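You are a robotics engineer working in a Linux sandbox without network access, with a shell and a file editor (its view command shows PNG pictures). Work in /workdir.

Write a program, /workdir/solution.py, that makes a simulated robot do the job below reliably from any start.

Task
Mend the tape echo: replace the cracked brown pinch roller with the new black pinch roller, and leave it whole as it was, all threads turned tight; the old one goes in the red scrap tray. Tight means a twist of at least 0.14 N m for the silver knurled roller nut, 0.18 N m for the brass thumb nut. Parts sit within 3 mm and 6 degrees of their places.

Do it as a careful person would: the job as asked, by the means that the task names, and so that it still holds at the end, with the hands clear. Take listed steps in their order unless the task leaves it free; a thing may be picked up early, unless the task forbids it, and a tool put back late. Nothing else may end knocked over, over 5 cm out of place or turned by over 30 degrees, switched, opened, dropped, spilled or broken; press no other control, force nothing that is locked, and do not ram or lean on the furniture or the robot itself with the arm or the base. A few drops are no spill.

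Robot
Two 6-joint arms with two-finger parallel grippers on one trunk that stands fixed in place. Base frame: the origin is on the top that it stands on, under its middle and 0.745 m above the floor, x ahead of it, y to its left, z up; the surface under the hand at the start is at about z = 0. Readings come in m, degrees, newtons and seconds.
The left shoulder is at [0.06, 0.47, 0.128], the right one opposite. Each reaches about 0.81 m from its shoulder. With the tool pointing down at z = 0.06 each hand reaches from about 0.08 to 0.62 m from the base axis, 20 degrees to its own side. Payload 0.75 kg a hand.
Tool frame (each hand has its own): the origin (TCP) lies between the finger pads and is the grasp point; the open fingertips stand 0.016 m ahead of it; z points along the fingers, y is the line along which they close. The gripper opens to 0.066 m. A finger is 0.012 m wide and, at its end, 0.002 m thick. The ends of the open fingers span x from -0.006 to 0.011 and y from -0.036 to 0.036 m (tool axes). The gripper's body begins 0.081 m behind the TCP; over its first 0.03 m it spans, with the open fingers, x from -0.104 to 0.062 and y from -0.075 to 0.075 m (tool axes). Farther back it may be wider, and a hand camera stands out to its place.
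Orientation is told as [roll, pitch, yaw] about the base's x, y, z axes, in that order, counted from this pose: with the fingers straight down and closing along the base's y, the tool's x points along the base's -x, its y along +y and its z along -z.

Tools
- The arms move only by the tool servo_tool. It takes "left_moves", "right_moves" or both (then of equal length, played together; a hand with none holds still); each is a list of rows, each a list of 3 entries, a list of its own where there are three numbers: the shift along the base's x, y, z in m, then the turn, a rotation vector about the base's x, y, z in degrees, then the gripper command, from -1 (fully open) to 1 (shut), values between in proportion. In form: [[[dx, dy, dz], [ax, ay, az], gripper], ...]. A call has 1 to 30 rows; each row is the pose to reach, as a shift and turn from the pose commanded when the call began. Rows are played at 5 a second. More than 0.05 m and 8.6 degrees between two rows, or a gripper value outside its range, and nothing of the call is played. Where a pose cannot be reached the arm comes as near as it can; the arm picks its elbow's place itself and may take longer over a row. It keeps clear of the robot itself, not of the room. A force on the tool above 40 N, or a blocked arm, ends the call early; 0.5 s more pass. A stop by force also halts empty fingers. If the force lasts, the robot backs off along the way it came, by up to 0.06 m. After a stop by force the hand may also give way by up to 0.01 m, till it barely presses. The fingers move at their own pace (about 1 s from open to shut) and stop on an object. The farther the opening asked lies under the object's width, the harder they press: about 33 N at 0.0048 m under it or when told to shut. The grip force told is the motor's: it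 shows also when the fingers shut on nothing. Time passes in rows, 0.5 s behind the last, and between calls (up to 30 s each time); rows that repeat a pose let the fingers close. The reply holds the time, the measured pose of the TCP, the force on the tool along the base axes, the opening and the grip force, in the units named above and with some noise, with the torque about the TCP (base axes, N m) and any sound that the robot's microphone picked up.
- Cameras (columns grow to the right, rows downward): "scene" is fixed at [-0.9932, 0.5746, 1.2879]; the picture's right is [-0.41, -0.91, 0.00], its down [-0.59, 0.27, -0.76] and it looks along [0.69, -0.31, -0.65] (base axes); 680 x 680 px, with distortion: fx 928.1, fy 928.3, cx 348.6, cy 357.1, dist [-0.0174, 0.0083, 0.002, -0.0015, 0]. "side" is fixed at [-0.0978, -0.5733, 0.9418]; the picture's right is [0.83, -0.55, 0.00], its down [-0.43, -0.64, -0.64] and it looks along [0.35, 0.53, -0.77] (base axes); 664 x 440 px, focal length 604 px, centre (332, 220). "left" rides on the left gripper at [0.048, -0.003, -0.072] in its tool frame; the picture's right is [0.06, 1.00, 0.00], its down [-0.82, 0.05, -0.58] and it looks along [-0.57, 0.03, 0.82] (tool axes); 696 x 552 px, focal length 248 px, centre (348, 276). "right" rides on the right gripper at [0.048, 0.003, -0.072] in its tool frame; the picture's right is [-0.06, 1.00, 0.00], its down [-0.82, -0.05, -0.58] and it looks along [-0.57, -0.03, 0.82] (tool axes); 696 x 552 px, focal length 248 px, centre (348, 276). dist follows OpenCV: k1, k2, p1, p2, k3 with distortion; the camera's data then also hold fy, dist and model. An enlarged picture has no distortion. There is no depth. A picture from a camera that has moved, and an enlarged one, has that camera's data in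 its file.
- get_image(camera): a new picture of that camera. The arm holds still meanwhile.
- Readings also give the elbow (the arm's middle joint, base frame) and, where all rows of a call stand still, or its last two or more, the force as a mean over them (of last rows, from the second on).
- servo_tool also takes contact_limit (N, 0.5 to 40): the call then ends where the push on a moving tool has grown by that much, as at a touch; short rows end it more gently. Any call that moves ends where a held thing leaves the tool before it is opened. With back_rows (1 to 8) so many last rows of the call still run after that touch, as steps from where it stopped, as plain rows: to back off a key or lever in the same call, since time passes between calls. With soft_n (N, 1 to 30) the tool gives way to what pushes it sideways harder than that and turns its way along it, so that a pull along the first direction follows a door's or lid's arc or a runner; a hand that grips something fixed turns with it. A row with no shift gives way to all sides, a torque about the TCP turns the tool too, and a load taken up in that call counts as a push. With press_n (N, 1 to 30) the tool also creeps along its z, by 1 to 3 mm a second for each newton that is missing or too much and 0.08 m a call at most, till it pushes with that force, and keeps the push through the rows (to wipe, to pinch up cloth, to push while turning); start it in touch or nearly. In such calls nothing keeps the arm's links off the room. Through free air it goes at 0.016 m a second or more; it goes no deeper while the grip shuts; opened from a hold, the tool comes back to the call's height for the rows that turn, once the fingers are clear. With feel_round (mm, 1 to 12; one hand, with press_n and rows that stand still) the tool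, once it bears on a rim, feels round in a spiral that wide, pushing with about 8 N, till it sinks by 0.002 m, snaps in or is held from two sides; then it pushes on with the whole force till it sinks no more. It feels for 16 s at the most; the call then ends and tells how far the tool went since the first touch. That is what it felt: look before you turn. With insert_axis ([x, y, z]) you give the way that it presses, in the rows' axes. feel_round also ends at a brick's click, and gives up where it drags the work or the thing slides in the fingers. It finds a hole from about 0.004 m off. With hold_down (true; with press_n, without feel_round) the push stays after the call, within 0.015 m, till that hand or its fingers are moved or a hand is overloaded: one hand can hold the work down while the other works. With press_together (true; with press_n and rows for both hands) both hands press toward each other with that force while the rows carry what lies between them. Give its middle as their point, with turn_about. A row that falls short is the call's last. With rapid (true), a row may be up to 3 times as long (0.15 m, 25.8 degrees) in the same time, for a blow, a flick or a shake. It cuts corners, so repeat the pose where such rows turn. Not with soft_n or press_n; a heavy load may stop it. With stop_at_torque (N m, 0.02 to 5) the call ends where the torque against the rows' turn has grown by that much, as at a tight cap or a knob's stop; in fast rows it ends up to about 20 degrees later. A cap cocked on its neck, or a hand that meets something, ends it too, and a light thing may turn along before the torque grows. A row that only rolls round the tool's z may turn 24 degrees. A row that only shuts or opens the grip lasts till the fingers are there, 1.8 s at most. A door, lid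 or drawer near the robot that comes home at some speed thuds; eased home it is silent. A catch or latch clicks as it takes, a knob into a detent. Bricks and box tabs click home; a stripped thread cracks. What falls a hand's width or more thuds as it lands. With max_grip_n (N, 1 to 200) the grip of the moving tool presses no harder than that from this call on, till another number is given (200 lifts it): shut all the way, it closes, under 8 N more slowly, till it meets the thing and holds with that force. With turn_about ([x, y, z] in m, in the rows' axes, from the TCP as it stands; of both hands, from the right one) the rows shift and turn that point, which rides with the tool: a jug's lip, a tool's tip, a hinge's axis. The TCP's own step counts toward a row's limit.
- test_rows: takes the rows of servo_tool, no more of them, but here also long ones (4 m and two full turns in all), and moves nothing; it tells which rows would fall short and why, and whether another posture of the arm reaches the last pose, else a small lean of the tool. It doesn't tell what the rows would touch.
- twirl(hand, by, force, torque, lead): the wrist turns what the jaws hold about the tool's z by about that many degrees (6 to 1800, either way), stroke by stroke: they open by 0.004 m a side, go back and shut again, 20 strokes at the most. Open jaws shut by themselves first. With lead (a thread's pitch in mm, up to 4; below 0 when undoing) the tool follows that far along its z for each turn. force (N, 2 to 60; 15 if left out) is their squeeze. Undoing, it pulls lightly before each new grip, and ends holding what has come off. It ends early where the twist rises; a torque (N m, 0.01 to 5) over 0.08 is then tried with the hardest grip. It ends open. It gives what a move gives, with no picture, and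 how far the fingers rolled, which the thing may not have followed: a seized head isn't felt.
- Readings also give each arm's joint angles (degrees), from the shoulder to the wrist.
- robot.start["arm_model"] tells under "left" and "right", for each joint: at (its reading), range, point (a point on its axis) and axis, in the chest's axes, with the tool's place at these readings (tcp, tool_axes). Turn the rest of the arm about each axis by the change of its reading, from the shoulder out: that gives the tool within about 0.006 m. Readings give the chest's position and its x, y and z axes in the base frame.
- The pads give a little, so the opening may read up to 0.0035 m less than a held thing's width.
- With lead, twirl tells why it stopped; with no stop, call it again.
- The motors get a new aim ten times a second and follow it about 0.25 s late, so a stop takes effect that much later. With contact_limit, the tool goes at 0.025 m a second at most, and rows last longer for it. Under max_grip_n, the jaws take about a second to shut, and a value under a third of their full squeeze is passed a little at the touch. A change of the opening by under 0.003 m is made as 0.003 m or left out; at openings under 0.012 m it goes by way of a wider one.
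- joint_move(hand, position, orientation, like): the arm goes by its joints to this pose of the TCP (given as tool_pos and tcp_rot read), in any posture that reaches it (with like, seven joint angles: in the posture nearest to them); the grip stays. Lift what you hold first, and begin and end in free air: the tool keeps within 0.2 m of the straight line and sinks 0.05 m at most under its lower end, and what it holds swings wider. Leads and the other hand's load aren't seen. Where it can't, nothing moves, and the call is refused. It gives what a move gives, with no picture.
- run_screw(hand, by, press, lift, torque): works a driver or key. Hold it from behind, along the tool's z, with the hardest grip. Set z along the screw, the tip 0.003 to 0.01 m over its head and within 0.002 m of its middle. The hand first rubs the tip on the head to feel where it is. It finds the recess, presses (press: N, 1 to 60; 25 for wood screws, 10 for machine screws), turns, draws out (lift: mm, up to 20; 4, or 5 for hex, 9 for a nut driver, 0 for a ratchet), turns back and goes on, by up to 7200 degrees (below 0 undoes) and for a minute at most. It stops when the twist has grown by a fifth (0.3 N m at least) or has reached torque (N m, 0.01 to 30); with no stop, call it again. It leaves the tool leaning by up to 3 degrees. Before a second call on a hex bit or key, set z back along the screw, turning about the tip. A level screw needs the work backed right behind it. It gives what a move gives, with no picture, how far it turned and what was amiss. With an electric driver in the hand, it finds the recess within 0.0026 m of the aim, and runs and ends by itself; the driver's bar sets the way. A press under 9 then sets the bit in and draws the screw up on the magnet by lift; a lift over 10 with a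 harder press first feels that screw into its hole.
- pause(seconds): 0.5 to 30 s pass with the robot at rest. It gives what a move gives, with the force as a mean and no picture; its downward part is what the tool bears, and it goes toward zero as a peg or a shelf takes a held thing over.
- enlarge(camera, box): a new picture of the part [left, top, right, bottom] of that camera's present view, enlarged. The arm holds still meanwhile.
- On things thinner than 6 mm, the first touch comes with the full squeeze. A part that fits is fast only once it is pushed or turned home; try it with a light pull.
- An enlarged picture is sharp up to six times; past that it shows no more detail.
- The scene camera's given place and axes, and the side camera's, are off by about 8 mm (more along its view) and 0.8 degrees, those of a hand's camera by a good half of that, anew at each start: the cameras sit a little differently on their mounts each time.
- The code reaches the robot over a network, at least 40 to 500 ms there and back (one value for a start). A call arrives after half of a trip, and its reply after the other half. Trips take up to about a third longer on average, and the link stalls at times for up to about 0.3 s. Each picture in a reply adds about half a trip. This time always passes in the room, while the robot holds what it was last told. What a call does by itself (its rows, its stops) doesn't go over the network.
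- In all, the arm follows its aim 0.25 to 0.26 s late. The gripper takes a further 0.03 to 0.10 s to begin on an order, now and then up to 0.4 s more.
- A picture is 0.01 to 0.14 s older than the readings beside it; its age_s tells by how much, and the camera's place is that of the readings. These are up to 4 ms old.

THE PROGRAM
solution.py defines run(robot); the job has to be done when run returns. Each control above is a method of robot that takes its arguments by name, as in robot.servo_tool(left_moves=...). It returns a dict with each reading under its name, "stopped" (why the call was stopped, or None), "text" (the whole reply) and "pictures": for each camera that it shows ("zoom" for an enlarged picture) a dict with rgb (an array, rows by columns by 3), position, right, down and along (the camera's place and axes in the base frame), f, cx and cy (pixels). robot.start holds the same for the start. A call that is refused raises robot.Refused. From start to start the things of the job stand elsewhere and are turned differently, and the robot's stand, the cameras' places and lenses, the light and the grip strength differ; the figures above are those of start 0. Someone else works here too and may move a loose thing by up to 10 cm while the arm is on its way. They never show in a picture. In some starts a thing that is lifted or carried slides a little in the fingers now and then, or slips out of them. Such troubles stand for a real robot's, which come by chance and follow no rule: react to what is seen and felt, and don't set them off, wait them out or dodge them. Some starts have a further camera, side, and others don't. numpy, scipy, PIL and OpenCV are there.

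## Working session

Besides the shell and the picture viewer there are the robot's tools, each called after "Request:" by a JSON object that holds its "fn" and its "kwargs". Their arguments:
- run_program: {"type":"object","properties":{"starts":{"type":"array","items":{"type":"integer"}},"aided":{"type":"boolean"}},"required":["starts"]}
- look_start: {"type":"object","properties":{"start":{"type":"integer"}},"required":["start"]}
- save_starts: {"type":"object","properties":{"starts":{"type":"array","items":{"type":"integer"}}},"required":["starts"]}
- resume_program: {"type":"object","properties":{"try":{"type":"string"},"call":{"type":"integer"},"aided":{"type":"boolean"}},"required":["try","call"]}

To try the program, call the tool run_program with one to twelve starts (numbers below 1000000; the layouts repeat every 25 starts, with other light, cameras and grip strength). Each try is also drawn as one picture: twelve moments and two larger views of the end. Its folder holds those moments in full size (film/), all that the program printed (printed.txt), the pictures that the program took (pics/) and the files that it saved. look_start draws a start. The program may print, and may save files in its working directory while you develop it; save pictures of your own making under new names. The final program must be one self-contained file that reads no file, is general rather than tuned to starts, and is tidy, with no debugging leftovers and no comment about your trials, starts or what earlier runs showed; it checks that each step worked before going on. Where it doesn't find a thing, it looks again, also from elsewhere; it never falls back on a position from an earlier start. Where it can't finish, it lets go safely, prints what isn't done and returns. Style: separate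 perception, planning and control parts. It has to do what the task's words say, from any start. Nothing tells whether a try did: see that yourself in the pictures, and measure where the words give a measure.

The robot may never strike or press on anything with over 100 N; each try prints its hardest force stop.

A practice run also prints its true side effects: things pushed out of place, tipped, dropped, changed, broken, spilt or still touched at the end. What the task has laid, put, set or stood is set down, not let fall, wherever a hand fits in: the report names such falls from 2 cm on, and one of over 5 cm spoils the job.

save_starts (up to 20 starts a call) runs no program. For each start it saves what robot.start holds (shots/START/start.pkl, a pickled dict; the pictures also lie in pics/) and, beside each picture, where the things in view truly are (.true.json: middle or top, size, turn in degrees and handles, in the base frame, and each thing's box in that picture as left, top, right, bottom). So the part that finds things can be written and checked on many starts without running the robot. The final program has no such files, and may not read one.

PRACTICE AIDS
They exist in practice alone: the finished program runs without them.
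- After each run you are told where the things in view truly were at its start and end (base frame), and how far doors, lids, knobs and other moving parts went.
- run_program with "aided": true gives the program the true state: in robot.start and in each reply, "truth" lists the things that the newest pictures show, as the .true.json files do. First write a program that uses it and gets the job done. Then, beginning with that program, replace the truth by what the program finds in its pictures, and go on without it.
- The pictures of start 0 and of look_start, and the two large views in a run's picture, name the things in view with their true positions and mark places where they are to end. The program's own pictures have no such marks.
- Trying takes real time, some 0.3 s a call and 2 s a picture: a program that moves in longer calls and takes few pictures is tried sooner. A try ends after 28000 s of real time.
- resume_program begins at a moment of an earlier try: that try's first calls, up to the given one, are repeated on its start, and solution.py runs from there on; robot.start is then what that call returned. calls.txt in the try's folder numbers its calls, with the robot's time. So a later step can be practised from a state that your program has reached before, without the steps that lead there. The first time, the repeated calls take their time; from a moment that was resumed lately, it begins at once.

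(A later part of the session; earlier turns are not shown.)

```bash
cd /workdir && cat src/f_hand*
```

```text
# ======================================================================
# Control: one arm, its true pose and its motions
# ======================================================================

ROW_TURN = np.radians(6)
ROLL_RANGE = np.radians(170)
HARDEST_PUSH = 35          # N, a little under the force at which the robot stops


class Setback(Exception):
    """Something went wrong that a new attempt may mend."""


class Kinematics:
    """The arm's six turning joints, from the model that the robot tells.

    The left arm mirrors the right one; its angles are counted so that both turn the same way.
    """

    JOINTS = [0, 1, 3, 4, 5, 6]

    def __init__(self, start, side):
        model = start["arm_model"][side]
        chest = pose(start["chest position"], np.array(start["chest axes"]).T)
        self.senses = np.array([-1, 1, 1, -1, 1, -1]) if side == "left" else np.ones(6)
        axes = np.array(model["axis"])[self.JOINTS] @ chest[:3, :3].T * self.senses[:, None]
        self.axes = axes / np.linalg.norm(axes, axis=1)[:, None]
        self.points = carry(chest, np.array(model["point"])[self.JOINTS])
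        self.rest = self.angles(model["at"])
        self.limits = np.sort([self.angles(ends) for ends in np.transpose(model["range"])], axis=0).T
        self.limits[5] = -np.inf, np.inf
        self.tool = chest @ pose(model["tcp"], Rotation.from_matrix(np.array(model["tool_axes"]).T).as_matrix())
        self.shoulder = self.points[1]

    def angles(self, readings):
        return np.radians(readings)[self.JOINTS] * self.senses

    def forward(self, joints):
        """The tool's pose and the Jacobian."""
        chain, points, axes = np.eye(4), [], []
        for point, axis, rotation in zip(self.points, self.axes, turn(self.axes * (joints - self.rest)[:, None])):
            points.append(carry(chain, point))
            axes.append(chain[:3, :3] @ axis)
            chain = chain @ pose(point - rotation @ point, rotation)
        tool = chain @ self.tool
        return tool, np.hstack([np.cross(axes, tool[:3, 3] - np.array(points)), axes]).T

    def inverse(self, goal, joints):
        """The joint angles near the given ones that come closest to a pose."""
        for _ in range(40):
            tool, jacobian = self.forward(joints)
            step = np.linalg.solve(jacobian.T @ jacobian + 1e-5 * np.eye(6), jacobian.T @ twist(goal, tool))
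            joints = np.clip(joints + step / max(1, abs(step).max() / 0.4), *self.limits.T)
            if abs(step).max() < 1e-5:
                break
        return joints


class Friction:
    """Learns, joint by joint, the command's lead at which the joint is at ease (its sag) and the play around that.

    Both grow with the lever by which the arm's weight bears on the joint.
    """

    SAG = np.radians([0, -1.13, -0.37, 0, 0, 0])
    PLAY = np.radians([0.17, 1.01, 0.44, 0.12, 0.19, 0.18])
    LEVER = np.array([0, 0.4, 0.28, 0, 0, 0])
    GROWTH = np.radians([(0, 0), (-3.35, 1.65), (-2, 1), (0, 0), (0, 0), (0, 0)])

    def __init__(self, arm):
        self.arm = arm
        self.state = np.stack([self.SAG, self.PLAY], 1)
        self.covariance = np.array([np.diag([(0.4 * play) ** 2, (0.25 * play) ** 2]) for play in self.PLAY])

    def _at(self, joints):
        return self.state + self.GROWTH * (abs(self.arm.forward(joints)[1][2]) - self.LEVER)[:, None]

    def lead(self, joints, push=0.0):
        sag, play = self._at(joints).T
        return sag + push * np.clip(play, 0.3 * self.PLAY, 2.5 * self.PLAY)

    def forget(self, share):
        self.covariance[:, 0, 0] += (share * self.PLAY) ** 2

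    def learn(self, joints, push, lead):
        """Takes in the leads at which the joints that were pushed one way came to rest."""
        expected = self._at(joints)
        for j in np.flatnonzero(push):
            covariance, sense = self.covariance[j], np.array([1.0, push[j]])
            covariance += np.diag([(0.06 * self.PLAY[j]) ** 2, (0.03 * self.PLAY[j]) ** 2])
            gain = covariance @ sense / (sense @ covariance @ sense + (0.15 * self.PLAY[j]) ** 2)
            self.state[j] += gain * (lead[j] - sense @ expected[j])
            covariance -= np.outer(gain, sense @ covariance)


class Hand:
    """One arm. Its poses are true ones in the deck's frame: the readings corrected by what its camera saw."""

    def __init__(self, robot, side):
        self.robot, self.side = robot, side
        self.arm = Kinematics(robot.start, side)
        self.friction = Friction(self.arm)
        self.offsets = np.zeros(6)      # true joint angles less their readings
        self.frame = np.eye(4)          # takes the robot's base frame to the deck's
        self.command = -1.0
        self.load, self.held = None, np.eye(4)
        self.sounds = set()
        self._take(robot.start)
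        self.aim, self.adrift = self.read, True
        self.told_mount = inv(self.read) @ Picture(robot.start["pictures"][side]).told
        self.mount = self.told_mount

    # ---- readings

    def _take(self, reply):
        self.reply = reply
        self.sounds.update(re.findall(r"\w+", str(reply.get("heard", ""))))
        rotation = Rotation.from_euler("xyz", self._reading("tcp_rot"), degrees=True).as_matrix()
        self.read = pose(self._reading("tool_pos"), rotation @ FINGERS_DOWN)
        self.joints = self.arm.inverse(self.read, self.arm.angles(self._reading("joint angles")))
        return reply

    def _reading(self, name):
        return self.reply[f"{self.side}_{name}"]

    @property
    def opening(self):
        return self._reading("gripper_width")

    @property
    def unloaded(self):
        return norm(self.force) < 6

    @property
    def force(self):
        """The force on the tool along the deck's axes."""
        return self.frame[:3, :3] @ self._reading("ft_force")

    @property
    def torque(self):
        """The twist that the hand exerts in the sense that turns a nut on."""
        return -np.dot(self._reading("moment"), self.read[:3, 2])

    @property
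    def modelled(self):
        """The pose in the base frame that the readings and the joints' offsets give."""
        return self.arm.forward(self.joints + self.offsets)[0]

    @property
    def pose(self):
        return self.frame @ self.modelled

    @property
    def position(self):
        return self.pose[:3, 3]

    @property
    def shoulder(self):
        return carry(self.frame, self.arm.shoulder)

    @property
    def lead(self):
        """How far each joint's command lies ahead of the joint."""
        return self.arm.inverse(self.aim, self.joints) - self.joints

    # ---- reach

    def _joints_for(self, goal, near):
        return self.arm.inverse(inv(self.frame) @ goal, near + self.offsets) - self.offsets

    def bearing(self, place):
        return np.arctan2(*(place[:2] - self.shoulder[:2])[::-1])

    def roll_at(self, goal):
        """About the angle of the wrist's last joint at a pose."""
        return wrap(self.bearing(goal[:3, 3]) - yaw_of(goal))

    @property
    def span(self):
        """The wider of the fingers' opening and the opening that they are about to take."""
        return max(self.opening, (1 - self.command) / 2 * FULL_OPENING)

    def reaches(self, goal, opening=None):
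        """Whether the arm can take a pose, within its joints' ranges and clear of the robot's body."""
        bearing = wrap(self.bearing(goal[:3, 3]) - yaw_of(self.frame))
        joints = self._joints_for(goal, np.array([bearing, 0, 1.4, 0, 1.5, self.roll_at(goal)]))
        miss = twist(goal, self.frame @ self.arm.forward(joints + self.offsets)[0])
        inside = (joints > self.arm.limits[:, 0] + 0.03) & (joints < self.arm.limits[:, 1] - 0.03)
        gripper = carry(self.arm.forward(joints + self.friction.lead(joints))[0], gripper_points(opening or self.span))
        return (norm(miss[:3]) < 0.001 and norm(miss[3:]) < 0.01 and inside.all() and joints[2] > np.radians(17)
                and abs(wrap(joints[5])) <= ROLL_RANGE and clearance(gripper, ROBOT_BODY) > 0)

    def eased(self, goal):
        """A pose in free air, with the fingers swung outward as far as the arm's reach demands."""
        bearing = self.bearing(goal[:3, 3])
        for angle in np.radians(np.arange(0, 46, 3)):
            leaning = twisted(goal, np.r_[0, 0, 0, angle * np.sin(bearing), -angle * np.cos(bearing), 0])
            if self.reaches(leaning):
                return leaning
        return goal

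    @property
    def focus(self):
        """The point in the tool's frame that has to be right: the fingertips, or the mouth of the load."""
        return carry(self.held, self.load.mouth) if self.load else np.array([0, 0, FINGERTIP])

    def error(self, goal):
        """The twist to a goal, its shift taken at the focus."""
        return twist(goal @ pose(self.focus), self.pose @ pose(self.focus))

    def miss(self, goal):
        """The distance to a goal, with height and turns counting for less than sideways shifts."""
        lever = self.load.half.max() if self.load else 0.03
        return norm(self.error(goal) * [1, 1, 0.3, 0.005, 0.005, lever])

    # ---- pictures

    def look(self, masked=True):
        picture = Picture(self.robot.get_image(camera=self.side)["pictures"][self.side])
        picture.camera = self.pose @ self.mount
        return self._masked(picture) if masked else picture

    def enlarge(self, picture, point, times):
        """An enlarged picture of what the newest picture shows around a point."""
        size = np.array(picture.clear.shape[::-1])
        corner = np.clip(picture.project(point) - size / times / 2, 0, size - size / times)
        box = [int(edge) for edge in np.r_[corner, corner + size / times]]
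        close = Picture(self.robot.enlarge(camera=self.side, box=box)["pictures"]["zoom"])
        close.camera = picture.camera @ inv(picture.told) @ close.told
        return self._masked(close)

    def _masked(self, picture):
        for hull in finger_hulls(self.opening):
            picture.cover(carry(self.pose, hull))
        return picture

    # ---- motions

    def play(self, steps, may_stop=False, **options):
        """Plays rows, given as twists from the commanded pose, and keeps track of that pose."""
        rows = [[step[:3].tolist(), np.degrees(step[3:]).tolist(), self.command] for step in steps]
        stop = self._take(self.robot.servo_tool(**{f"{self.side}_moves": rows}, **options))["stopped"]
        if stop:
            self.aim, self.adrift = self.read, True
        else:
            self.aim = twisted(self.aim, steps[-1])
        if self.load and self.opening < self.load.width - 0.005:
            lost = self.unload()
            lost.forget()
            raise Setback(f"the {lost.name} slipped out of the fingers")
        if stop and not may_stop:
            raise Setback(stop)
        return stop

    def anchor(self):
        """Makes the commanded pose known again, by commanding one outright. For free air only."""
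        easy = self.arm.forward(self.joints + self.friction.lead(self.joints))[0]
        angles = np.round(Rotation.from_matrix(easy[:3, :3] @ FINGERS_DOWN).as_euler("xyz", degrees=True), 1)
        position = np.round(easy[:3, 3], 4)
        self._take(self.robot.joint_move(hand=self.side, position=position.tolist(), orientation=angles.tolist(),
                                         like=self._reading("joint angles")))
        self.aim = pose(position, Rotation.from_euler("xyz", angles, degrees=True).as_matrix() @ FINGERS_DOWN)
        self.adrift = False

    def move(self, *goals, speed=0.035, learn=True):
        """Goes along straight legs, by so many metres a row, leading each joint through its friction."""
        path, here = [self.joints], self.pose
        for goal in goals:
            if len(path) > 1:
                path.append(path[-1])
            path += self._leg(here, goal, path[-1], speed)
            here = goal
        self._follow(path, learn)

    def _leg(self, start, goal, joints, speed):
        """The joint angles along a straight leg, with the wrist rolling the way that its range allows."""
        leg, marks = twist(goal, start), [joints]
        count = int(np.ceil(max(norm(leg[:3]) / speed, norm(leg[3:]) / ROW_TURN, 1e-6)))
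        for k in range(1, count + 1):
            marks.append(self._joints_for(twisted(start, leg * k / count), marks[-1]))
        marks = np.array(marks)
        detour = np.clip(wrap(marks[-1, 5]), -ROLL_RANGE, ROLL_RANGE) - marks[-1, 5]
        marks[:, 5] += np.linspace(0, detour, count + 1)
        rows = max(count, int(np.ceil((2 * np.pi - norm(leg[3:])) / ROW_TURN))) if abs(detour) > np.pi else count
        at = np.linspace(0, count, rows + 1)[1:]
        return list(np.stack([np.interp(at, np.arange(count + 1), joint) for joint in marks.T], 1))

    def _follow(self, path, learn):
        steps = np.diff(path, axis=0)
        pushes = np.sign(steps) * (abs(steps) > np.radians(0.03))
        aims = [joints + self.friction.lead(joints, push) for joints, push in zip(path[1:], pushes)]
        peak = aims[-1]
        aims += [peak, peak, path[-1] + self.friction.lead(path[-1])]
        while aims:
            steps, here = [], self.aim
            for aim in (self.arm.forward(joints)[0] for joints in aims[:26]):
                gap = twist(aim, here)
                count = int(np.ceil(max(norm(gap[:3]) / 0.049, norm(gap[3:]) / np.radians(8.4), 1e-6)))
                steps += [twist(twisted(here, gap * k / count), self.aim) for k in range(1, count + 1)]
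                here = aim
                aims.pop(0)
                if len(steps) >= 26:
                    break
            self.play(steps)
        self.friction.forget(min(0.3, 0.5 * abs(path[-1] - path[0]).max()))
        if learn and self.unloaded and (abs(path[-1] - self.joints) < self.friction.PLAY + 0.005).all():
            self.friction.learn(self.joints, pushes[-1], peak - self.joints)

    def nudge(self, goal, slack=0.0, learn=True, relax=True):
        """Takes a small step to a goal: up or down by the shoulder, sideways by the wrist with its little friction."""
        error = (self.error(goal).reshape(2, 3) @ self.frame[:3, :3]).ravel()
        tool, jacobian = self.arm.forward(self.joints + self.offsets)
        jacobian[:3] += np.cross(jacobian[3:].T, tool[:3, :3] @ self.focus).T
        rows, used = ([0, 1, 2, 5], [1, 3, 4, 5]) if abs(error[2]) > slack else ([0, 1, 5], [3, 4, 5])
        step = np.zeros(6)
        step[used] = 0.9 * np.linalg.lstsq(jacobian[np.ix_(rows, used)], error[rows], rcond=0.05)[0]
        push = np.sign(step) * (abs(step) > np.radians([0, 0.03, 0, 0.04, 0.04, 0.15]))
        before, kept = self.joints, self.joints + self.lead
        peak, easy = [np.where(push, before + step + self.friction.lead(before, way), kept) for way in (push, 0)]
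        self.play([twist(self.arm.forward(aim)[0], self.aim) for aim in (peak, peak, peak, easy if relax else peak)])
        if learn and self.unloaded:
            stuck = (self.joints - before) * push < np.minimum(0.2 * abs(step), np.radians(0.04))
            self.friction.learn(before, push, peak - self.joints + stuck * push * np.radians(0.15))

    def settle(self, goal, tolerance=0.0004, tries=5):
        """Brings the tool to a goal that is near."""
        for _ in range(tries):
            error = self.error(goal)
            if norm(error[:3]) > 0.004 or norm(error[3:5]) > np.radians(1.3):
                self.move(goal, speed=0.012)
            elif self.miss(goal) > tolerance:
                self.nudge(goal, 2 * tolerance)
            else:
                break

    def advance(self, shift, step=0.005, overshoot=0.0):
        """Goes by a shift in steps so short that the soft arm presses only lightly on what it meets.

        Gives the distance that was left when it was held up.
        """
        start, length = self.pose, norm(shift)
        way, done, stalls = np.asarray(shift) / length, 0.0, 0
        while done < length - 0.0007 and stalls < (2 if length - done > 0.0015 else 1):
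            wanted = min(done + step, length + overshoot) + 0.002 * stalls
            goal = twisted(start, np.r_[way * wanted, 0, 0, 0])
            if length < 0.008 and overshoot < 0.003:
                self.nudge(goal, learn=False)
            else:
                self.move(goal, speed=0.004, learn=False)
            before, done = done, (self.position - start[:3, 3]) @ way
            share = (done - before) / (wanted - before)
            if share < 0.5 and self.force @ way < -10:
                break
            stalls = stalls + 1 if share < 0.25 else 0
        return length - done

    def bear_down(self, depth):
        """Leans on what is under the hand, so that it follows that far down if it gives way."""
        self.nudge(raised(self.pose, -depth), learn=False, relax=False)

    def press_till(self, sound):
        """Pushes straight down, harder step by step, and then eases off; gives whether the sound was heard."""
        start = self.aim
        while sound not in self.sounds and self.force[2] < HARDEST_PUSH and (start - self.aim)[2, 3] < 0.04:
            force = np.array(self._reading("ft_force"))
            step = np.r_[0.0003 * force[:2], -0.004 if force[2] < 15 else -0.0015, 0, 0, 0]
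            if self.play([step] * 2, may_stop=True):
                return sound in self.sounds
        self.play([twist(start, self.aim)] * 2)
        return sound in self.sounds

    def roll(self, to, rate=23.5, wait=0, lift=0.0, **options):
        """Turns the wrist's last joint, and nothing else, to an angle in degrees."""
        by = np.radians(to) - self.joints[5] - self.lead[5]
        count = max(1, int(np.ceil(abs(by) / np.radians(rate))))
        steps = [np.r_[0, 0, lift, self.aim[:3, 2] * by] * k / count for k in range(1, count + 1)]
        return self.play([np.zeros(6)] * wait + steps, **options)

    # ---- the fingers

    def open_to(self, opening):
        """Sets the opening that the fingers take with the next motion."""
        self.command = float(np.clip(1 - 2 * opening / FULL_OPENING, -1, 1))

    def grip(self, opening, force=None):
        self.open_to(opening)
        self.play([np.zeros(6)], **({"max_grip_n": force} if force else {}))

    def take_up(self, part):
        self.load, self.held = part, inv(self.pose) @ part.pose
        part.forget()

    def unload(self):
        part, self.load = self.load, None
        part.pose = self.pose @ self.held
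        return part
```

```bash
cd /workdir && cat src/g_work.py
```

```text
# ======================================================================
# Control: what one hand can do, checking by sight and by feel
# ======================================================================

# Places in the base frame from which a hand surveys its side of the table, and where it rests.
LOOKOUTS = {"right": ((0.24, -0.17), (0.36, -0.40), (0.30, -0.58), (0.35, -0.17), (0.16, -0.20), (0.26, -0.04),
                      (0.44, -0.45), (0.40, -0.66)),
            "left": ((0.28, 0.22), (0.30, 0.08), (0.38, 0.30), (0.20, 0.14), (0.32, 0.45), (0.42, 0.16))}
RESTS = {"right": (0.30, -0.45, 0.30), "left": (0.28, 0.42, 0.30)}
LOOKOUT_HEIGHT, LOOKOUT_PITCH = 0.29, 0.25

# Places over the deck, and rolls of the wrist, at which the right arm's joints are gauged.
GAUGING_VIEWS = (((-0.01, -0.05, 0.22), 50), ((-0.02, 0.01, 0.20), 150),
                 ((0.0, -0.07, 0.19), -50), ((-0.01, -0.02, 0.19), -150))

# How far aside from where its pins are seen a part is tried on them, in rounds of five tries.
PROBES = [np.vstack([np.zeros((2, 3)), ring((0, 0, 0), aside, 3)[:, :3]]) for aside in (0.0013, -0.0013, 0.0025, -0.0025)]

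# A box that is seen so near its own pose can only be sitting on its pins.
SEATED = np.array([0.004, 0.004, 0.0015, 0.05, 0.05, 0.05])

STROKE = 165.0             # the wrist rolls between plus and minus so many degrees
TWIST_MARGIN = 0.09        # N m for the friction and the noise in the wrist's reading


class Worker:
    """A hand and its camera at work on the bench."""

    def __init__(self, robot, side, bench):
        self.hand, self.bench = Hand(robot, side), bench
        self.shunned = []      # tool poses at which taking a part has failed
        self.sure = False      # whether the newest picture fixed the hand at the deck
        self.fixed_at = np.inf  # the joints' angles when that was last so
        self.astray = False    # whether the deck has to be searched for anew

    # ---- moving about

    def rise_to(self, height):
        hand = self.hand
        if hand.position[2] < height - 0.002:
            hand.move(hand.eased(at_height(hand.pose, height)), speed=0.012 if hand.load else 0.025)

    def travel(self, goal):
        """Goes up, over and down to a pose in free air."""
        hand = self.hand
        height = passing_height(hand, goal, self.bench)
        self.rise_to(height)
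        if hand.adrift:
            hand.anchor()
            self.rise_to(height)
        over = [hand.eased(at_height(goal, height))] if goal[2, 3] < height else []
        hand.move(*over, goal, speed=0.028 if hand.load else 0.035)
        if hand.miss(goal) > 0.015:
            hand.adrift = True
            raise Setback("the arm fell short")

    def lookout(self, place):
        return self.hand.eased(self.hand.frame @ down_pose((*place, LOOKOUT_HEIGHT), 0, LOOKOUT_PITCH))

    def views_of(self, point, height):
        views = [plan_view(self.hand, np.array(point, float), height, side) for side in (0, 1.6, -1.6)]
        return [view for view in views if view is not None]

    def rest(self):
        self.travel(self.hand.frame @ down_pose(RESTS[self.hand.side], 0))

    def back_off(self):
        """Gets clear of whatever the hand was at, keeping hold of a load."""
        if self.hand.load:
            self.hand.move(self.hand.eased(raised(self.hand.pose, 0.02)), speed=0.012)
        else:
            self.let_go()

    # ---- seeing

    def find_mount(self):
        """Finds how the camera sits on the hand, from where it sees the open fingers."""
        hand, fits = self.hand, []
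        hand.anchor()
        for place in LOOKOUTS[hand.side][:3]:
            hand.move(self.lookout(place))
            fits.append(find_fingers(hand.look(masked=False), hand.told_mount))
            if fits[-1].share > 0.88:
                break
        fit = max(fits, key=lambda fit: fit.share)
        if fit.share < 0.7:
            raise Setback("the fingers are not in sight")
        hand.mount = inv(fit.pose)

    def _adopt(self, fit):
        """Takes the hand's pose from a fit of the deck."""
        fit.picture.camera = inv(fit.pose)
        self.hand.frame = fit.picture.camera @ inv(self.hand.modelled @ self.hand.mount)
        self.fixed_at = self.hand.joints

    def see_deck(self, picture):
        """Fixes the hand at the deck. While the joints hardly turn, the readings tell its lean well."""
        lean = 0.005 if abs(self.hand.joints - self.fixed_at).max() < 0.15 else 0.012
        for spread, blurs, share in (([0.002] * 3 + [lean] * 3, FINE, 0.62), ([0.01] * 3 + [0.05] * 3, COARSE, 0.75)):
            fit = fit_in(picture, self.bench.deck_model, np.eye(4), spread, self.hand.position, blurs)
            if fit.share > share and fit.matched > 25 and fit.doubt < 0.0028:
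                self._adopt(fit)
                return True
        return False

    def search_deck(self, views):
        hand = self.hand
        for view in views:
            hand.move(hand.eased(at_height(hand.pose, max(hand.position[2], 0.26))), view)
            picture = hand.look()
            fit = find_deck(picture, self.bench, carry(hand.frame, grid((0.08, 0.55), (-0.5, 0.3), 0.012)))
            if fit:
                self._adopt(fit)
                self.astray = False
                return
        raise Setback("the tape echo is not in sight")

    def insist_on_deck(self):
        if not self.sure:
            self.astray = True
            raise Setback("the tape echo is not where it was")

    def calibrate(self, views):
        """Finds the joints' offsets from how the deck looks from here and from some more views."""
        hand, sightings, mount = self.hand, [], self.hand.mount
        deck = inv(hand.frame)

        def misses(x):
            level = flat_pose((deck[0, 3] + x[6], deck[1, 3] + x[7], 0), yaw_of(deck) + x[8])
            off = [twist(hand.arm.forward(joints + x[:6])[0], level @ camera @ inv(pose((*x[9:], 0)) @ mount))
                   for joints, camera in sightings]
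            return np.r_[(off / np.repeat([0.001, 0.008], 3)).ravel(),
                         x / [0.02, 0.015, 0.02, 0.05, 0.05, 0.04, 0.04, 0.04, 0.1, 0.001, 0.0005]]

        for view in [None] + views:
            if view is not None:
                hand.move(hand.eased(view))
            picture = hand.look()
            if self.see_deck(picture):
                sightings.append((hand.joints, picture.camera))
                found = least_squares(misses, np.zeros(11), loss="soft_l1").x
                hand.offsets, hand.mount = found[:6], pose((*found[9:], 0)) @ mount
                hand.frame = picture.camera @ inv(hand.modelled @ hand.mount)
        if len(sightings) < 2:
            raise Setback("the tape echo could not be measured")

    def see_load(self, picture):
        """Measures how the load sits in the fingers.

        One picture tells its depth only roughly, so that is taken as known unless it has shifted.
        """
        hand, part = self.hand, self.hand.load
        guess = hand.pose @ hand.held
        fit = fit_part(picture, part, guess, 0.002, 0.0001, 0.03, share=0.5)
        if not fit or abs(guess[:3, :3] @ fit.state[:3] @ hand.pose[:3, 0]) > 0.0012:
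            fit = (fit_part(picture, part, guess, 0.002, 0.002, 0.05)
                   or fit_part(picture, part, guess, 0.006, 0.005, 0.25, COARSE[2:]))
        elif fit.share < 0.85:
            slid = fit_part(picture, part, guess, 0.002, 0.004, 0.05, share=0.8)
            fit = slid if slid and slid.share > fit.share + 0.12 else fit
        if fit:
            hand.held = inv(hand.pose) @ fit.place
        if isinstance(part, Disc) and self.holds_square:
            top = carry(hand.held, (0, 0, part.height))
            hand.held = pose(top, FINGERS_DOWN) @ pose((0, 0, -part.height))
        picture.cover(carry(hand.pose @ hand.held, part.hull()))

    @property
    def holds_square(self):
        return lean_of(self.hand.held) < np.radians(5)

    def observe(self):
        """Takes a picture and corrects by it the load's place in the fingers and the hand's place at the deck."""
        picture = self.hand.look()
        if self.hand.load:
            self.see_load(picture)
        self.sure = DECK_BODY.gaps(self.hand.position)[0] < 0.06 and self.see_deck(picture)
        return picture

    def _note(self, part, place):
        """Notes a part's pose, evened out where it plainly lies flat or on its pins."""
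        flat = levelled(place @ pose((0, 0, part.height))) @ pose((0, 0, -part.height))
        if isinstance(part, Tray):
            place = flat
        elif isinstance(part, Box) and (abs(twist(place, part.home)) < SEATED).all():
            place = part.home
        elif lean_of(place) < np.radians(7 if isinstance(part, Disc) else 2):
            place = flat
            support = self.bench.support(place[None, :3, 3], part)[0]
            if norm((place - part.home)[:2, 3]) < 0.003:
                support = part.home[2, 3]
            if support > 0 and abs(place[2, 3] - support) < (0.003 if isinstance(part, Disc) else 0.0012):
                place = at_height(place, support)
        part.pose = place

    def see(self, part):
        """Looks whether a part is about where it is thought to be, and notes where it is."""
        picture = self.observe()
        if part.on_pins:
            self.insist_on_deck()
        fit = (fit_part(picture, part, part.pose, 0.003, 0.001 if self.sure else 0.004, 0.05)
               or fit_part(picture, part, part.pose, 0.012, 0.005, 0.2, COARSE[2:]))
        if fit:
            self._note(part, fit.place)
        else:
            self.astray |= not self.sure and part.position[2] > DECK_TOP / 2
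            part.forget()
        return bool(fit)

    def spot(self, part, picture, around):
        """Searches the newest picture for a part, checking each likely place in an enlarged picture."""
        for guess in likely_poses(picture, part, self.bench, around, 0.3):
            times = min(6, 42 * norm(guess[:3, 3] - picture.camera[:3, 3]) / picture.f / part.extent.max())
            close = self.hand.enlarge(picture, guess[:3, 3], times) if times > 1.3 else picture
            fit = fit_part(close, part, guess, 0.006, 0.006, 0.2, COARSE, share=0.68)
            if fit and (isinstance(part, Box) or abs(fit.place - guess)[2, 3] < 0.012):
                self._note(part, fit.place)
                return True
        return False

    def survey(self, part, count):
        """Maps the bare table from the first lookouts, and finds a part on it."""
        for place in LOOKOUTS[self.hand.side][:count]:
            self.travel(self.lookout(place))
            picture = self.hand.look()
            self.bench.table.add(picture)
            if part.pose is None:
                self.spot(part, picture, self.hand.position)

    def search(self, part):
        """Looks for a part from above where it last was, and then from all over this side of the table."""
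        views = [self.lookout(place) for place in LOOKOUTS[self.hand.side]]
        if part.last_pose is not None:
            last = part.last_pose[:3, 3]
            views = self.views_of(last * [1, 1, 0], 0.3) + sorted(views, key=lambda view: norm(view[:3, 3] - last))
        for view in views:
            self.travel(view)
            if self.spot(part, self.observe(), view[:3, 3]):
                return True
        return False

    # ---- taking and leaving

    def can_take(self, part):
        return plan_grip(self.hand, part, part.pose, self.bench) is not None

    def reach_for(self, part, roll=0.0):
        """Brings the open fingers around a part."""
        hand = self.hand
        hand.open_to(part.width + SPARE)
        for _ in range(4):
            expected = part.pose
            plan = plan_grip(hand, part, expected, self.bench, self.shunned, roll)
            if not plan:
                part.forget()
                raise Setback(f"the {hand.side} hand has no way to take the {part.name}")
            grip = inv(expected) @ plan[0]
            self.travel(hand.eased(backed(plan[0], 0.05)))
            self._confirm(part)
            near = norm(twist(part.pose, expected) * np.repeat([1, 0.06], 3)) < 0.012
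            if near and best_tool(hand, [(part.pose @ grip, 0)], part, part.pose, self.bench):
                break
        else:
            raise Setback(f"the {part.name} is hard to get at")
        hand.settle(backed(part.pose @ grip, part.grip_depth + 0.006), 0.001)
        self._confirm(part)
        goal = part.pose @ grip
        hand.settle(backed(goal, part.grip_depth + 0.005), 0.0007)
        self.shunned.append(goal)
        if hand.advance(goal[:3, 3] - hand.position, 0.008) > 0.004:
            raise Setback(f"the fingers met something at the {part.name}")
        hand.settle(goal, 0.0006, 3)

    def _confirm(self, part):
        if not self.see(part):
            raise Setback(f"the {part.name} is not where it was")

    def close_on(self, part, force):
        self.hand.grip(0, force)
        if abs(self.hand.opening - part.width) > 0.003:
            raise Setback(f"the fingers did not close on the {part.name}")
        self.shunned.clear()

    def take(self, part):
        if isinstance(part, Nut) and part.on_pins:
            self.unscrew(part)
        else:
            self.reach_for(part)
            self.close_on(part, part.SQUEEZE)
            self.hand.take_up(part)

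    def _tool_over(self, place, height, roll):
        """The pose of the tool that holds the load so high above a pose."""
        plan = plan_put(self.hand, place, self.bench, roll)
        if not plan:
            raise Setback(f"the {self.hand.side} hand has no way to put the {self.hand.load.name} there")
        return raised(plan[0], height)

    def line_up(self, place, hover, tolerance, roll=0.0):
        """Brings the load to just above a pose, and corrects that by sight."""
        hand = self.hand
        self.travel(hand.eased(self._tool_over(place, hover + 0.005, roll)))
        for last in (False, False, False, False, True):
            self.observe()
            goal = place @ inv(hand.held)
            if isinstance(hand.load, Disc):
                goal = place @ flat_pose((0, 0, 0), yaw_of(hand.pose) - yaw_of(goal)) @ inv(hand.held)
            goal = raised(goal, hover)
            if last or hand.miss(goal) < 1.5 * tolerance:
                break
            hand.settle(goal, tolerance)

    def lower_to(self, height, step=0.005):
        """Lowers the load till it is at a height or is held up; gives how far above that height it is."""
        above = (self.hand.pose @ self.hand.held)[2, 3] - height
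        return self.hand.advance((0, 0, -above), step, 0.001) if above > 0 else above

    def let_go(self):
        """Leaves the load, if there is one, and draws the fingers back."""
        hand = self.hand
        if hand.load:
            hand.unload()
        if hand.command > 0.99:
            hand.grip(hand.opening + SPARE)
        hand.move(hand.eased(backed(hand.pose, 0.05)), speed=0.015)

    def put(self, place):
        """Sets the load down on a level surface and looks that it stays there."""
        part = self.hand.load
        self.line_up(place, 0.012, 0.0015)
        if self.lower_to(place[2, 3] - (0.0005 if self.sure else 0.008), 0.004) > 0.018:
            raise Setback(f"something is in the way of the {part.name}")
        self.let_go()
        self.see(part)

    def lay_aside(self):
        """Lays down the load, if there is one, where it is not in the way."""
        if self.hand.load:
            place = plan_rest(self.hand, self.hand.load, self.bench)
            if place is None:
                raise Setback(f"there is no room to lay the {self.hand.load.name} aside")
            self.put(place)

    def probes(self, roll=0.0):
        """Lowers the load at its pins again and again, each time a little elsewhere; yields when it sinks in."""
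        part = self.hand.load
        for asides in PROBES:
            if isinstance(part, Nut):
                self.sight_pin(part, roll)
            for aside in asides:
                self.line_up(pose(aside) @ part.home, part.perch - part.home[2, 3] + 0.0025, 0.0003, roll)
                self.insist_on_deck()
                if isinstance(part, Nut) and not self.holds_square:
                    raise Setback(f"the {part.name} has tipped in the fingers")
                if self.lower_to(part.perch - 0.005, 0.003) < 0.0032:
                    yield
        raise Setback(f"the {part.name} does not go on")

    def slip_on(self, height):
        """Lowers the load onto its pins till it is at a height."""
        for _ in self.probes():
            if self.lower_to(height, 0.007) < 0.002:
                return

    def clip_on(self, part):
        """Presses the load onto its clips till it is heard to snap home, or else withstands a light pull."""
        self.hand.sounds.clear()
        self.slip_on(part.home[2, 3] + 0.0012)
        if not self.hand.press_till("snap") and self.comes_away():
            raise Setback(f"the {part.name} did not snap home")

    def install(self, part):
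        """Puts a part in its own place, makes it fast and looks that it sits there."""
        if isinstance(part, Nut):
            if self.hand.load:
                self.start_thread(part)
            else:
                self.reach_for(part)
            self.screw_down(part)
        elif isinstance(part, Disc):
            self.slip_on(part.home[2, 3] + 0.002)
        elif isinstance(part, Lid):
            self.slip_on(part.home[2, 3])
        else:
            self.clip_on(part)
        self.let_go()
        if not (self.see(part) and part.at_home):
            raise Setback(f"the {part.name} is not in its place")

    # ---- threads

    def sight_pin(self, nut, roll):
        """Looks past the held nut at its pin, from nearly where it will be lowered, and notes where that stands."""
        self.travel(self.hand.eased(self._tool_over(nut.home, 0.024, roll) @ pose((-0.02, 0, 0))))
        tip = find_pin(self.observe(), nut)
        if self.sure and tip is not None:
            nut.home = at_height(pose(tip), nut.home[2, 3])

    def regrip(self, nut, to):
        """Opens the fingers, rolls the wrist back and centres the hand on a nut again."""
        hand = self.hand
        hand.open_to(nut.width + 0.009)
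        hand.roll(to, wait=1)
        self.observe()
        hand.settle(down_pose(nut.position + [0, 0, GRIP_HEIGHT], yaw_of(hand.pose)), 0.0007, 3)

    def stroke(self, to, **options):
        """Rolls the wrist to an angle, following the thread; gives the turns made and whether the twist rose."""
        hand = self.hand
        before = hand.joints[5]
        stop = hand.roll(to, lift=Nut.PITCH * (before - np.radians(to)) / (2 * np.pi), **options)
        return abs(hand.joints[5] - before) / (2 * np.pi), bool(stop)

    def comes_away(self, pull=0.004):
        """Pulls lightly at what the fingers grip, and goes back if it is fast."""
        hand, gripping = self.hand, self.hand.pose
        for _ in range(2):
            hand.nudge(raised(hand.pose, pull), learn=False)
            if hand.position[2] > gripping[2, 3] + 0.003:
                return True
        hand.move(gripping, learn=False)
        return False

    def unscrew(self, nut):
        """Turns a nut off its thread, and ends holding it."""
        hand = self.hand
        self.reach_for(nut, np.radians(STROKE - 15))
        turns = nut.turns
        for _ in range(14):
            self.close_on(nut, 30 if turns < 1 else 20)
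            turns += self.stroke(-STROKE)[0]
            nut.pose = nut.undone_by(turns)
            held = inv(hand.pose) @ nut.pose
            spare = turns - nut.TURNS - 0.4
            if spare > 0 and self.comes_away(min(0.004 + 0.0015 * spare, 0.009)):
                nut.pose = hand.pose @ held
                hand.take_up(nut)
                return
            self.regrip(nut, STROKE)
        raise Setback(f"the {nut.name} does not come off")

    def start_thread(self, nut):
        """Sets the held nut on its pin and turns it till it stays there."""
        hand = self.hand
        for _ in self.probes(np.radians(15 - STROKE)):
            hand.bear_down(0.004)
            made, _ = self.stroke(STROKE, may_stop=True, stop_at_torque=0.1)
            if not self.comes_away():
                hand.unload().pose = nut.undone_by(nut.TURNS - made)
                return

    def screw_down(self, nut):
        """Runs a nut down its thread and turns it tight; takes it off again if it binds."""
        turns = nut.turns
        for _ in range(12):
            nut.pose = nut.undone_by(turns)
            self.regrip(nut, -STROKE)
            self.close_on(nut, 20)
            if turns > nut.TURNS - 2:
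                self.hand.bear_down(0.003)
            made, stiff = self.stroke(STROKE, rate=23.5 if turns > 2 else 12, may_stop=True, stop_at_torque=0.1)
            turns -= made
            if stiff and turns < 2.4 and self.tighten(nut):
                nut.pose = nut.home
                return
        self.let_go()
        self.unscrew(nut)
        raise Setback(f"the {nut.name} does not get tight")

    def tighten(self, nut):
        """Turns on in small steps till the wrist reads the twist asked, and its own friction on top."""
        hand, wanted, twists = self.hand, nut.tight + TWIST_MARGIN, [0.0] * 3
        hand.grip(0, 33)
        while len(twists) < 30 and np.degrees(hand.joints[5]) < STROKE + 3:
            hand.roll(np.degrees(hand.joints[5] + hand.lead[5]) + (1.2 if twists[-1] < wanted + 0.04 else 0))
            twists.append(hand.torque)
            if np.mean(twists[-3:]) >= wanted:
                return True
        return False
```

```bash
cd /workdir && cat src/e_plan.py src/h_job.py
```

```text
# ======================================================================
# Planning: grips, places and ways that are clear and within reach
# ======================================================================

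SPARE = 0.014              # how much wider than a part the fingers open
GRIP_HEIGHT = 0.018        # the TCP above a disc's lower face
LID_PITCH = np.radians(14)  # lets the camera see the deck's front edge past the held lid

# Places on the deck's top where a disc can wait: clear of the lid, and under it.
OUTER_SLOTS = ((-0.085, -0.060), (-0.085, -0.110))
INNER_SLOTS = ((-0.043, 0.028), (0.040, 0.028), (-0.043, -0.075), (0.040, -0.075), (-0.043, 0.075),
               (0.040, 0.075), (-0.030, 0.113), (0.030, 0.113), (0.030, -0.113))


def grips(part):
    """The ways to hold a part: tool poses in its frame, each with its cost."""
    if isinstance(part, Lid):
        middle = (0, 0, part.height + 0.012)
        return [(down_pose(middle, yaw, pitch) @ pose((-0.003, 0, -0.008)), cost)
                for yaw, pitch, cost in ((0, LID_PITCH, 0), (0, 0, 3), (0, -0.4, 4), (np.pi, -LID_PITCH, 5))]
    if isinstance(part, Box):
        return [(down_pose((0, 0, part.height - 0.004), yaw, pitch), 6 * abs(pitch))
                for yaw in (np.pi / 2, -np.pi / 2) for pitch in (0, 0.3, -0.3)]
    ways = []
    for pitch in np.radians(np.arange(-48, 49, 12)):
        tool = down_pose((0, 0, part.height / 2), 0, pitch) @ pose((-0.004 * (pitch != 0), 0, 0))
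        lowest = carry(tool, BLADE_TIP)[:, 2].min()
        tool = backed(tool, (GRIP_HEIGHT - FINGERTIP - lowest) / np.cos(pitch))
        ways += [(flat_pose((0, 0, 0), yaw) @ tool, 1.5 * (pitch != 0) + abs(pitch))
                 for yaw in np.radians(np.arange(0, 360, 10))]
    return ways


def best_tool(hand, options, part, place, bench, roll=0.0):
    """Of tool poses with costs at a part's place, the cheapest that is clear and within reach, with its cost."""
    tools = np.array([tool for tool, _ in options])
    opening = min(part.width + SPARE, FULL_OPENING)
    points = np.vstack([gripper_points(opening), WRIST]) @ tools[:, :3, :3].transpose(0, 2, 1) + tools[:, None, :3, 3]
    solids = [solid for solid in bench.solids(part) if solid.gaps(tools[0, :3, 3])[0] < 0.2] or [DECK_BODY]
    beside = np.linalg.norm(points - tools[:, None, :3, 3], axis=2) < 0.05
    floor = np.where(beside, carry(place, part.hull())[:, 2].min() + 0.0005, 0.012)
    free = (clearance(points, solids) > 0.0005) & (points[..., 2] > floor).all(1)
    crowding = np.clip(1 - clearance(points + [0, 0, 0.006], solids) / 0.0075, 0, 1)
    costs = [cost + 1.5 * lean_of(tool) + 3 * crowded + 0.2 * abs(hand.roll_at(tool) - roll)
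             for (tool, cost), crowded in zip(options, crowding)]
    for k in np.argsort(costs):
        tool = tools[k]
        if free[k] and tool[2, 2] < -np.cos(np.radians(50)):
            approach = np.vstack([points[k] - back * tool[:3, 2] for back in (0.015, 0.03, 0.05)])
            if clearance(approach, solids) > 0 and all(hand.reaches(raised(tool, up), opening) for up in (0, 0.02)):
                return tool, costs[k]
    return None


def plan_grip(hand, part, place, bench, shunned=(), roll=0.0):
    """How to take a part at a pose, away from the tool poses at which that has failed."""
    options = [(place @ grip, cost) for grip, cost in grips(part)]
    for failed in shunned:
        options = [(tool, cost + 2 * (tool[:3, 1] @ failed[:3, 1]) ** 8) for tool, cost in options]
    return best_tool(hand, options, part, place, bench, roll)


def plan_put(hand, place, bench, roll=0.0):
    """How to hold the load so that it is just above a pose; a disc may lie turned any way."""
    yaws = np.radians(np.arange(0, 360, 15)) if isinstance(hand.load, Disc) else [0]
    options = [(place @ flat_pose((0, 0, 0.003), yaw) @ inv(hand.held), 0) for yaw in yaws]
    return best_tool(hand, options, hand.load, place, bench, roll)


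def free_slots(part, bench):
    """The places on the deck where a disc can wait without being in the way."""
    needs_lid_on = part in bench.thumb_nuts or bench.lid.at_home
    places = [pose((*slot, DECK_TOP)) for slot in OUTER_SLOTS + (() if needs_lid_on else INNER_SLOTS)]
    others = [other for other in bench.parts if other is not part and other.pose is not None]
    return [place for place in places
            if all(other.gaps(place[:3, 3])[0] > part.radius + 0.012 or other.top < DECK_TOP for other in others)]


def table_spots(hand, part, bench):
    """Poses on the bare table that have room for a part, the handiest first."""
    places = hand.shoulder * [1, 1, 0] + grid((-0.52, 0.52), (-0.52, 0.52), 0.012)
    distance = np.linalg.norm((places - hand.shoulder)[:, :2], axis=1)
    places = places[(distance > 0.2) & (distance < 0.5) & (bench.table.room_at(places) > part.extent.min())]
    others = [other for other in bench.parts if other is not part and other.pose is not None]
    inside = grid(*np.outer(part.extent, (-1, 1)), 0.012)
    spots = []
    for yaw in np.radians([0, 20, -20, 45, -45, 70, -70]) if isinstance(part, Box) else [0]:
        points = places[:, None] + carry(flat_pose((0, 0, 0), yaw), inside)
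        room = bench.table.room_at(points).min(1)
        for other in others + [DECK_BODY]:
            wanted = 0.045 if other is bench.new_roller else 0.015
            room = np.minimum(room, other.gaps(points)[0].min(1) - wanted)
        cost = np.linalg.norm(places, axis=1) + 0.03 * abs(yaw) + 12 * np.clip(0.035 - room, 0, 1)
        spots += [(cost[k], flat_pose(places[k], yaw)) for k in np.flatnonzero(room > 0.008)]
    return [spot for _, spot in sorted(spots, key=lambda spot: spot[0])[:300:5]]


def hinders(hand, part, place, bench):
    """Whether a part laid at a place would make the new roller harder to take."""
    roller = bench.new_roller
    if part is roller or roller.pose is None or roller.on_pins:
        return False
    before, after = [plan_grip(hand, roller, roller.pose, state) for state in (bench, bench.supposing(part, place))]
    return bool(before) and (not after or after[1] > before[1] + 0.3)


def plan_rest(hand, part, bench):
    """Where to lay the load aside so that the same hand can take it again, with ease if that can be."""
    slots = free_slots(part, bench) if isinstance(part, Disc) else []
    slots.sort(key=lambda place: norm(place[:3, 3] - hand.position) + 0.1 * (tuple(place[:2, 3]) in OUTER_SLOTS))
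    makeshifts = []
    for places in (lambda: slots, lambda: table_spots(hand, part, bench)):
        for place in places():
            again = plan_put(hand, place, bench) and plan_grip(hand, part, place, bench)
            if again:
                if again[1] < 2.2 and not hinders(hand, part, place, bench):
                    return place
                makeshifts.append(place)
    return makeshifts[0] if makeshifts else None


def plan_handover(giver, taker, part, bench):
    """The place on the deck where one hand best leaves its load for the other."""
    offers = []
    for place in free_slots(part, bench):
        put = plan_put(giver, place, bench)
        grip = put and plan_grip(taker, part, place, bench)
        if grip:
            offers.append((put[1] + grip[1] + 3 * norm(place[:3, 3] - taker.shoulder), place))
    return min(offers, key=lambda offer: offer[0])[1] if offers else None


def plan_view(hand, target, height, side):
    """A pose from which the camera, so high above a point, sees it clear of the fingers; or None.

    side is the angle by which the hand is turned out of the arm's plane.
    """
    bearing = hand.bearing(target)
    upright = down_pose((0, 0, 0), bearing + side)[:3, :3]
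    clear = upright @ [-0.15, 0, 1]
    for short in sorted(np.arange(-0.2, 0.3, 0.02), key=abs):
        sight = np.array([short * np.cos(bearing), short * np.sin(bearing), -height])
        rotation = Rotation.align_vectors([sight], [clear])[0].as_matrix() @ upright
        view = pose(target - sight - rotation @ hand.mount[:3, 3], rotation)
        if hand.reaches(view):
            return view
    return None


def passing_height(hand, goal, bench):
    """How high the TCP has to be for the gripper and its load to pass over everything on the way."""
    points = gripper_points(hand.span)
    if hand.load:
        points = np.vstack([points, carry(hand.held, hand.load.hull()), hand.held[:3, 3]])
    start = hand.pose
    leg = twist(goal, start)
    rolled = hand.roll_at(goal) - hand.joints[5]
    if abs(rolled) > np.pi:
        spins = [-rolled * share for share in np.linspace(0, 1, 40)]
        tools = [twisted(start, np.r_[leg[:3] * k / 39, 0, 0, spin]) for k, spin in enumerate(spins)]
    else:
        tools = [twisted(start, leg * share) for share in np.linspace(0, 1, 12 + int(norm(leg[:2]) / 0.01))]
    swept = np.vstack([carry(at_height(tool, 0), points) for tool in tools])
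    floor = np.full(len(swept), 0.035 if norm(leg[:2]) > 0.04 else -0.01)
    for solid in bench.solids():
        near = solid.gaps(swept * [1, 1, 0] + [0, 0, solid.position[2]])[0] < 0.012
        floor[near] = np.maximum(floor[near], solid.top)
    return (floor - swept[:, 2]).max() + 0.009

# ======================================================================
# The job
# ======================================================================

ATTEMPTS = 7


class Repair:
    """The steps of the repair. One hand works at a time, and each step can be begun again after a setback."""

    def __init__(self, robot):
        self.setbacks = (Setback, robot.Refused)
        self.bench = Bench()
        self.right, self.left = Worker(robot, "right", self.bench), Worker(robot, "left", self.bench)
        self.busy = self.right

    def steps(self):
        bench = self.bench
        upper = [*bench.thumb_nuts, bench.lid, bench.cover, bench.roller_nut, bench.spacer]
        return ([("find the tape echo", self.find_deck), ("find the new roller", self.survey_right),
                 ("find the scrap tray", self.survey_left)]
                + [(f"take off the {part.name}", partial(self.set_aside, part)) for part in upper]
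                + [("put the old roller in the scrap tray", self.scrap_old_roller)]
                + [(f"fit the {part.name}", partial(self.fit, part)) for part in [bench.new_roller] + upper[::-1]]
                + [("take the hands away", self.finish)])

    def attempt(self, *actions):
        """Does some actions, freeing the hand and beginning again after each setback."""
        for again in range(ATTEMPTS):
            try:
                if again:
                    self.busy.back_off()
                for action in actions:
                    action()
                return True
            except self.setbacks as setback:
                print(f"Setback: {setback}")
        return False

    def give_up(self):
        """Lays down what is held and takes the hand away."""
        self.attempt(self.busy.lay_aside)
        self.attempt(self.busy.rest)

    # ---- sharing the work between the hands

    def other(self, worker):
        return self.left if worker is self.right else self.right

    def fitter(self, part):
        """The hand that takes a part off its pins and puts it on: the right one, but for a nut far to the left."""
        left, right = (norm(part.home[:3, 3] - worker.hand.shoulder) for worker in (self.left, self.right))
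        return self.left if part in self.bench.thumb_nuts and left < right - 0.03 else self.right

    def turn_to(self, worker):
        if worker is not self.busy:
            self.busy.rest()
            self.busy = worker
        return worker

    def locate(self, part):
        """Searches for a part whose place is not known, with the busy hand and then with the other."""
        if part.pose is None and not self.busy.search(part):
            if self.busy.hand.load or not self.turn_to(self.other(self.busy)).search(part):
                raise Setback(f"the {part.name} is not in sight")

    def regain_deck(self):
        """Searches for the deck if it was not seen where it stood; a load that blocks the view is laid down."""
        worker, idle = self.busy, self.other(self.busy).hand
        if not worker.astray:
            return
        if isinstance(worker.hand.load, Box):
            worker.lay_aside()
        before = worker.hand.frame
        worker.search_deck(worker.views_of((0, 0, DECK_TOP), 0.26))
        shift = at_height(levelled(worker.hand.frame @ inv(before)), 0)
        if norm(shift[:3, 3]) > 0.015 or abs(yaw_of(shift)) > 0.06:
            idle.frame = shift @ idle.frame
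            self.bench.follow_deck(shift)

    def fetch(self, worker, part):
        """Gets a part into a worker's hand, by way of the other hand where that is needed."""
        helper = self.other(worker)
        if part not in (worker.hand.load, helper.hand.load):
            self.locate(part)
            if part.on_pins:
                direct = worker is self.fitter(part)
            else:
                direct = worker.can_take(part) or not helper.can_take(part)
            self.turn_to(worker if direct else helper).take(part)
        if helper.hand.load is part:
            place = plan_handover(helper.hand, worker.hand, part, self.bench)
            if place is None:
                raise Setback(f"there is no place to hand over the {part.name}")
            helper.put(place)
            self.locate(part)
            self.turn_to(worker).take(part)

    def fetch_square(self, worker, part):
        """Fetches a part; a disc that sits askew in the fingers is laid down flat and taken again."""
        self.fetch(worker, part)
        if isinstance(part, Disc):
            worker.travel(raised(worker.hand.pose, 0.02))
            worker.observe()
            if not worker.holds_square:
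                self.set_aside(part)
                self.fetch(worker, part)

    # ---- the steps

    def find_deck(self):
        right, left = self.right, self.left
        right.find_mount()
        left.find_mount()
        left.rest()
        right.search_deck([right.lookout(place) for place in LOOKOUTS["right"]])
        right.calibrate([down_pose(place, right.hand.bearing(np.array(place)) - np.radians(roll))
                         for place, roll in GAUGING_VIEWS])

    def survey_right(self):
        right, roller = self.turn_to(self.right), self.bench.new_roller
        right.survey(roller, 3)
        if roller.pose is None and not right.search(roller):
            raise Setback("the new roller is not in sight")

    def survey_left(self):
        left = self.turn_to(self.left)
        left.hand.frame = self.right.hand.frame
        views = left.views_of((-0.02, 0.02, DECK_TOP), 0.26)
        left.search_deck(views)
        left.calibrate(views[1:])
        left.survey(self.bench.tray, 2)
        self.bench.leaflet.pose = find_leaflet(self.bench, left.hand.frame)
        self.locate(self.bench.tray)

    def set_aside(self, part):
        self.fetch(self.fitter(part), part)
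        self.busy.lay_aside()
        self.locate(part)

    def scrap_old_roller(self):
        left, roller, tray = self.left, self.bench.old_roller, self.bench.tray
        self.fetch(left, roller)
        if tray.pose is not None:
            left.travel(left.hand.eased(down_pose(tray.position + [0, 0, 0.13], left.hand.bearing(tray.position))))
            left.see(tray)
        self.locate(tray)
        left.put(raised(tray.pose, tray.FLOOR))
        self.locate(roller)
        if not tray.holds(roller):
            raise Setback("the old roller is not in the tray")

    def fit(self, part):
        worker = self.fitter(part)
        if part is not self.busy.hand.load:
            self.locate(part)
        if not (isinstance(part, Nut) and part.on_thread):
            self.fetch_square(worker, part)
        self.turn_to(worker).install(part)

    def finish(self):
        self.busy.rest()


def run(robot):
    repair = Repair(robot)
    steps = repair.steps()
    for done, (_, step) in enumerate(steps):
        if not repair.attempt(repair.regain_deck, step):
            repair.give_up()
            print("Not done: " + "; ".join(name for name, _ in steps[done:]))
            return
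    print("Done: the tape echo has its new pinch roller, and the old one is in the scrap tray.")
```

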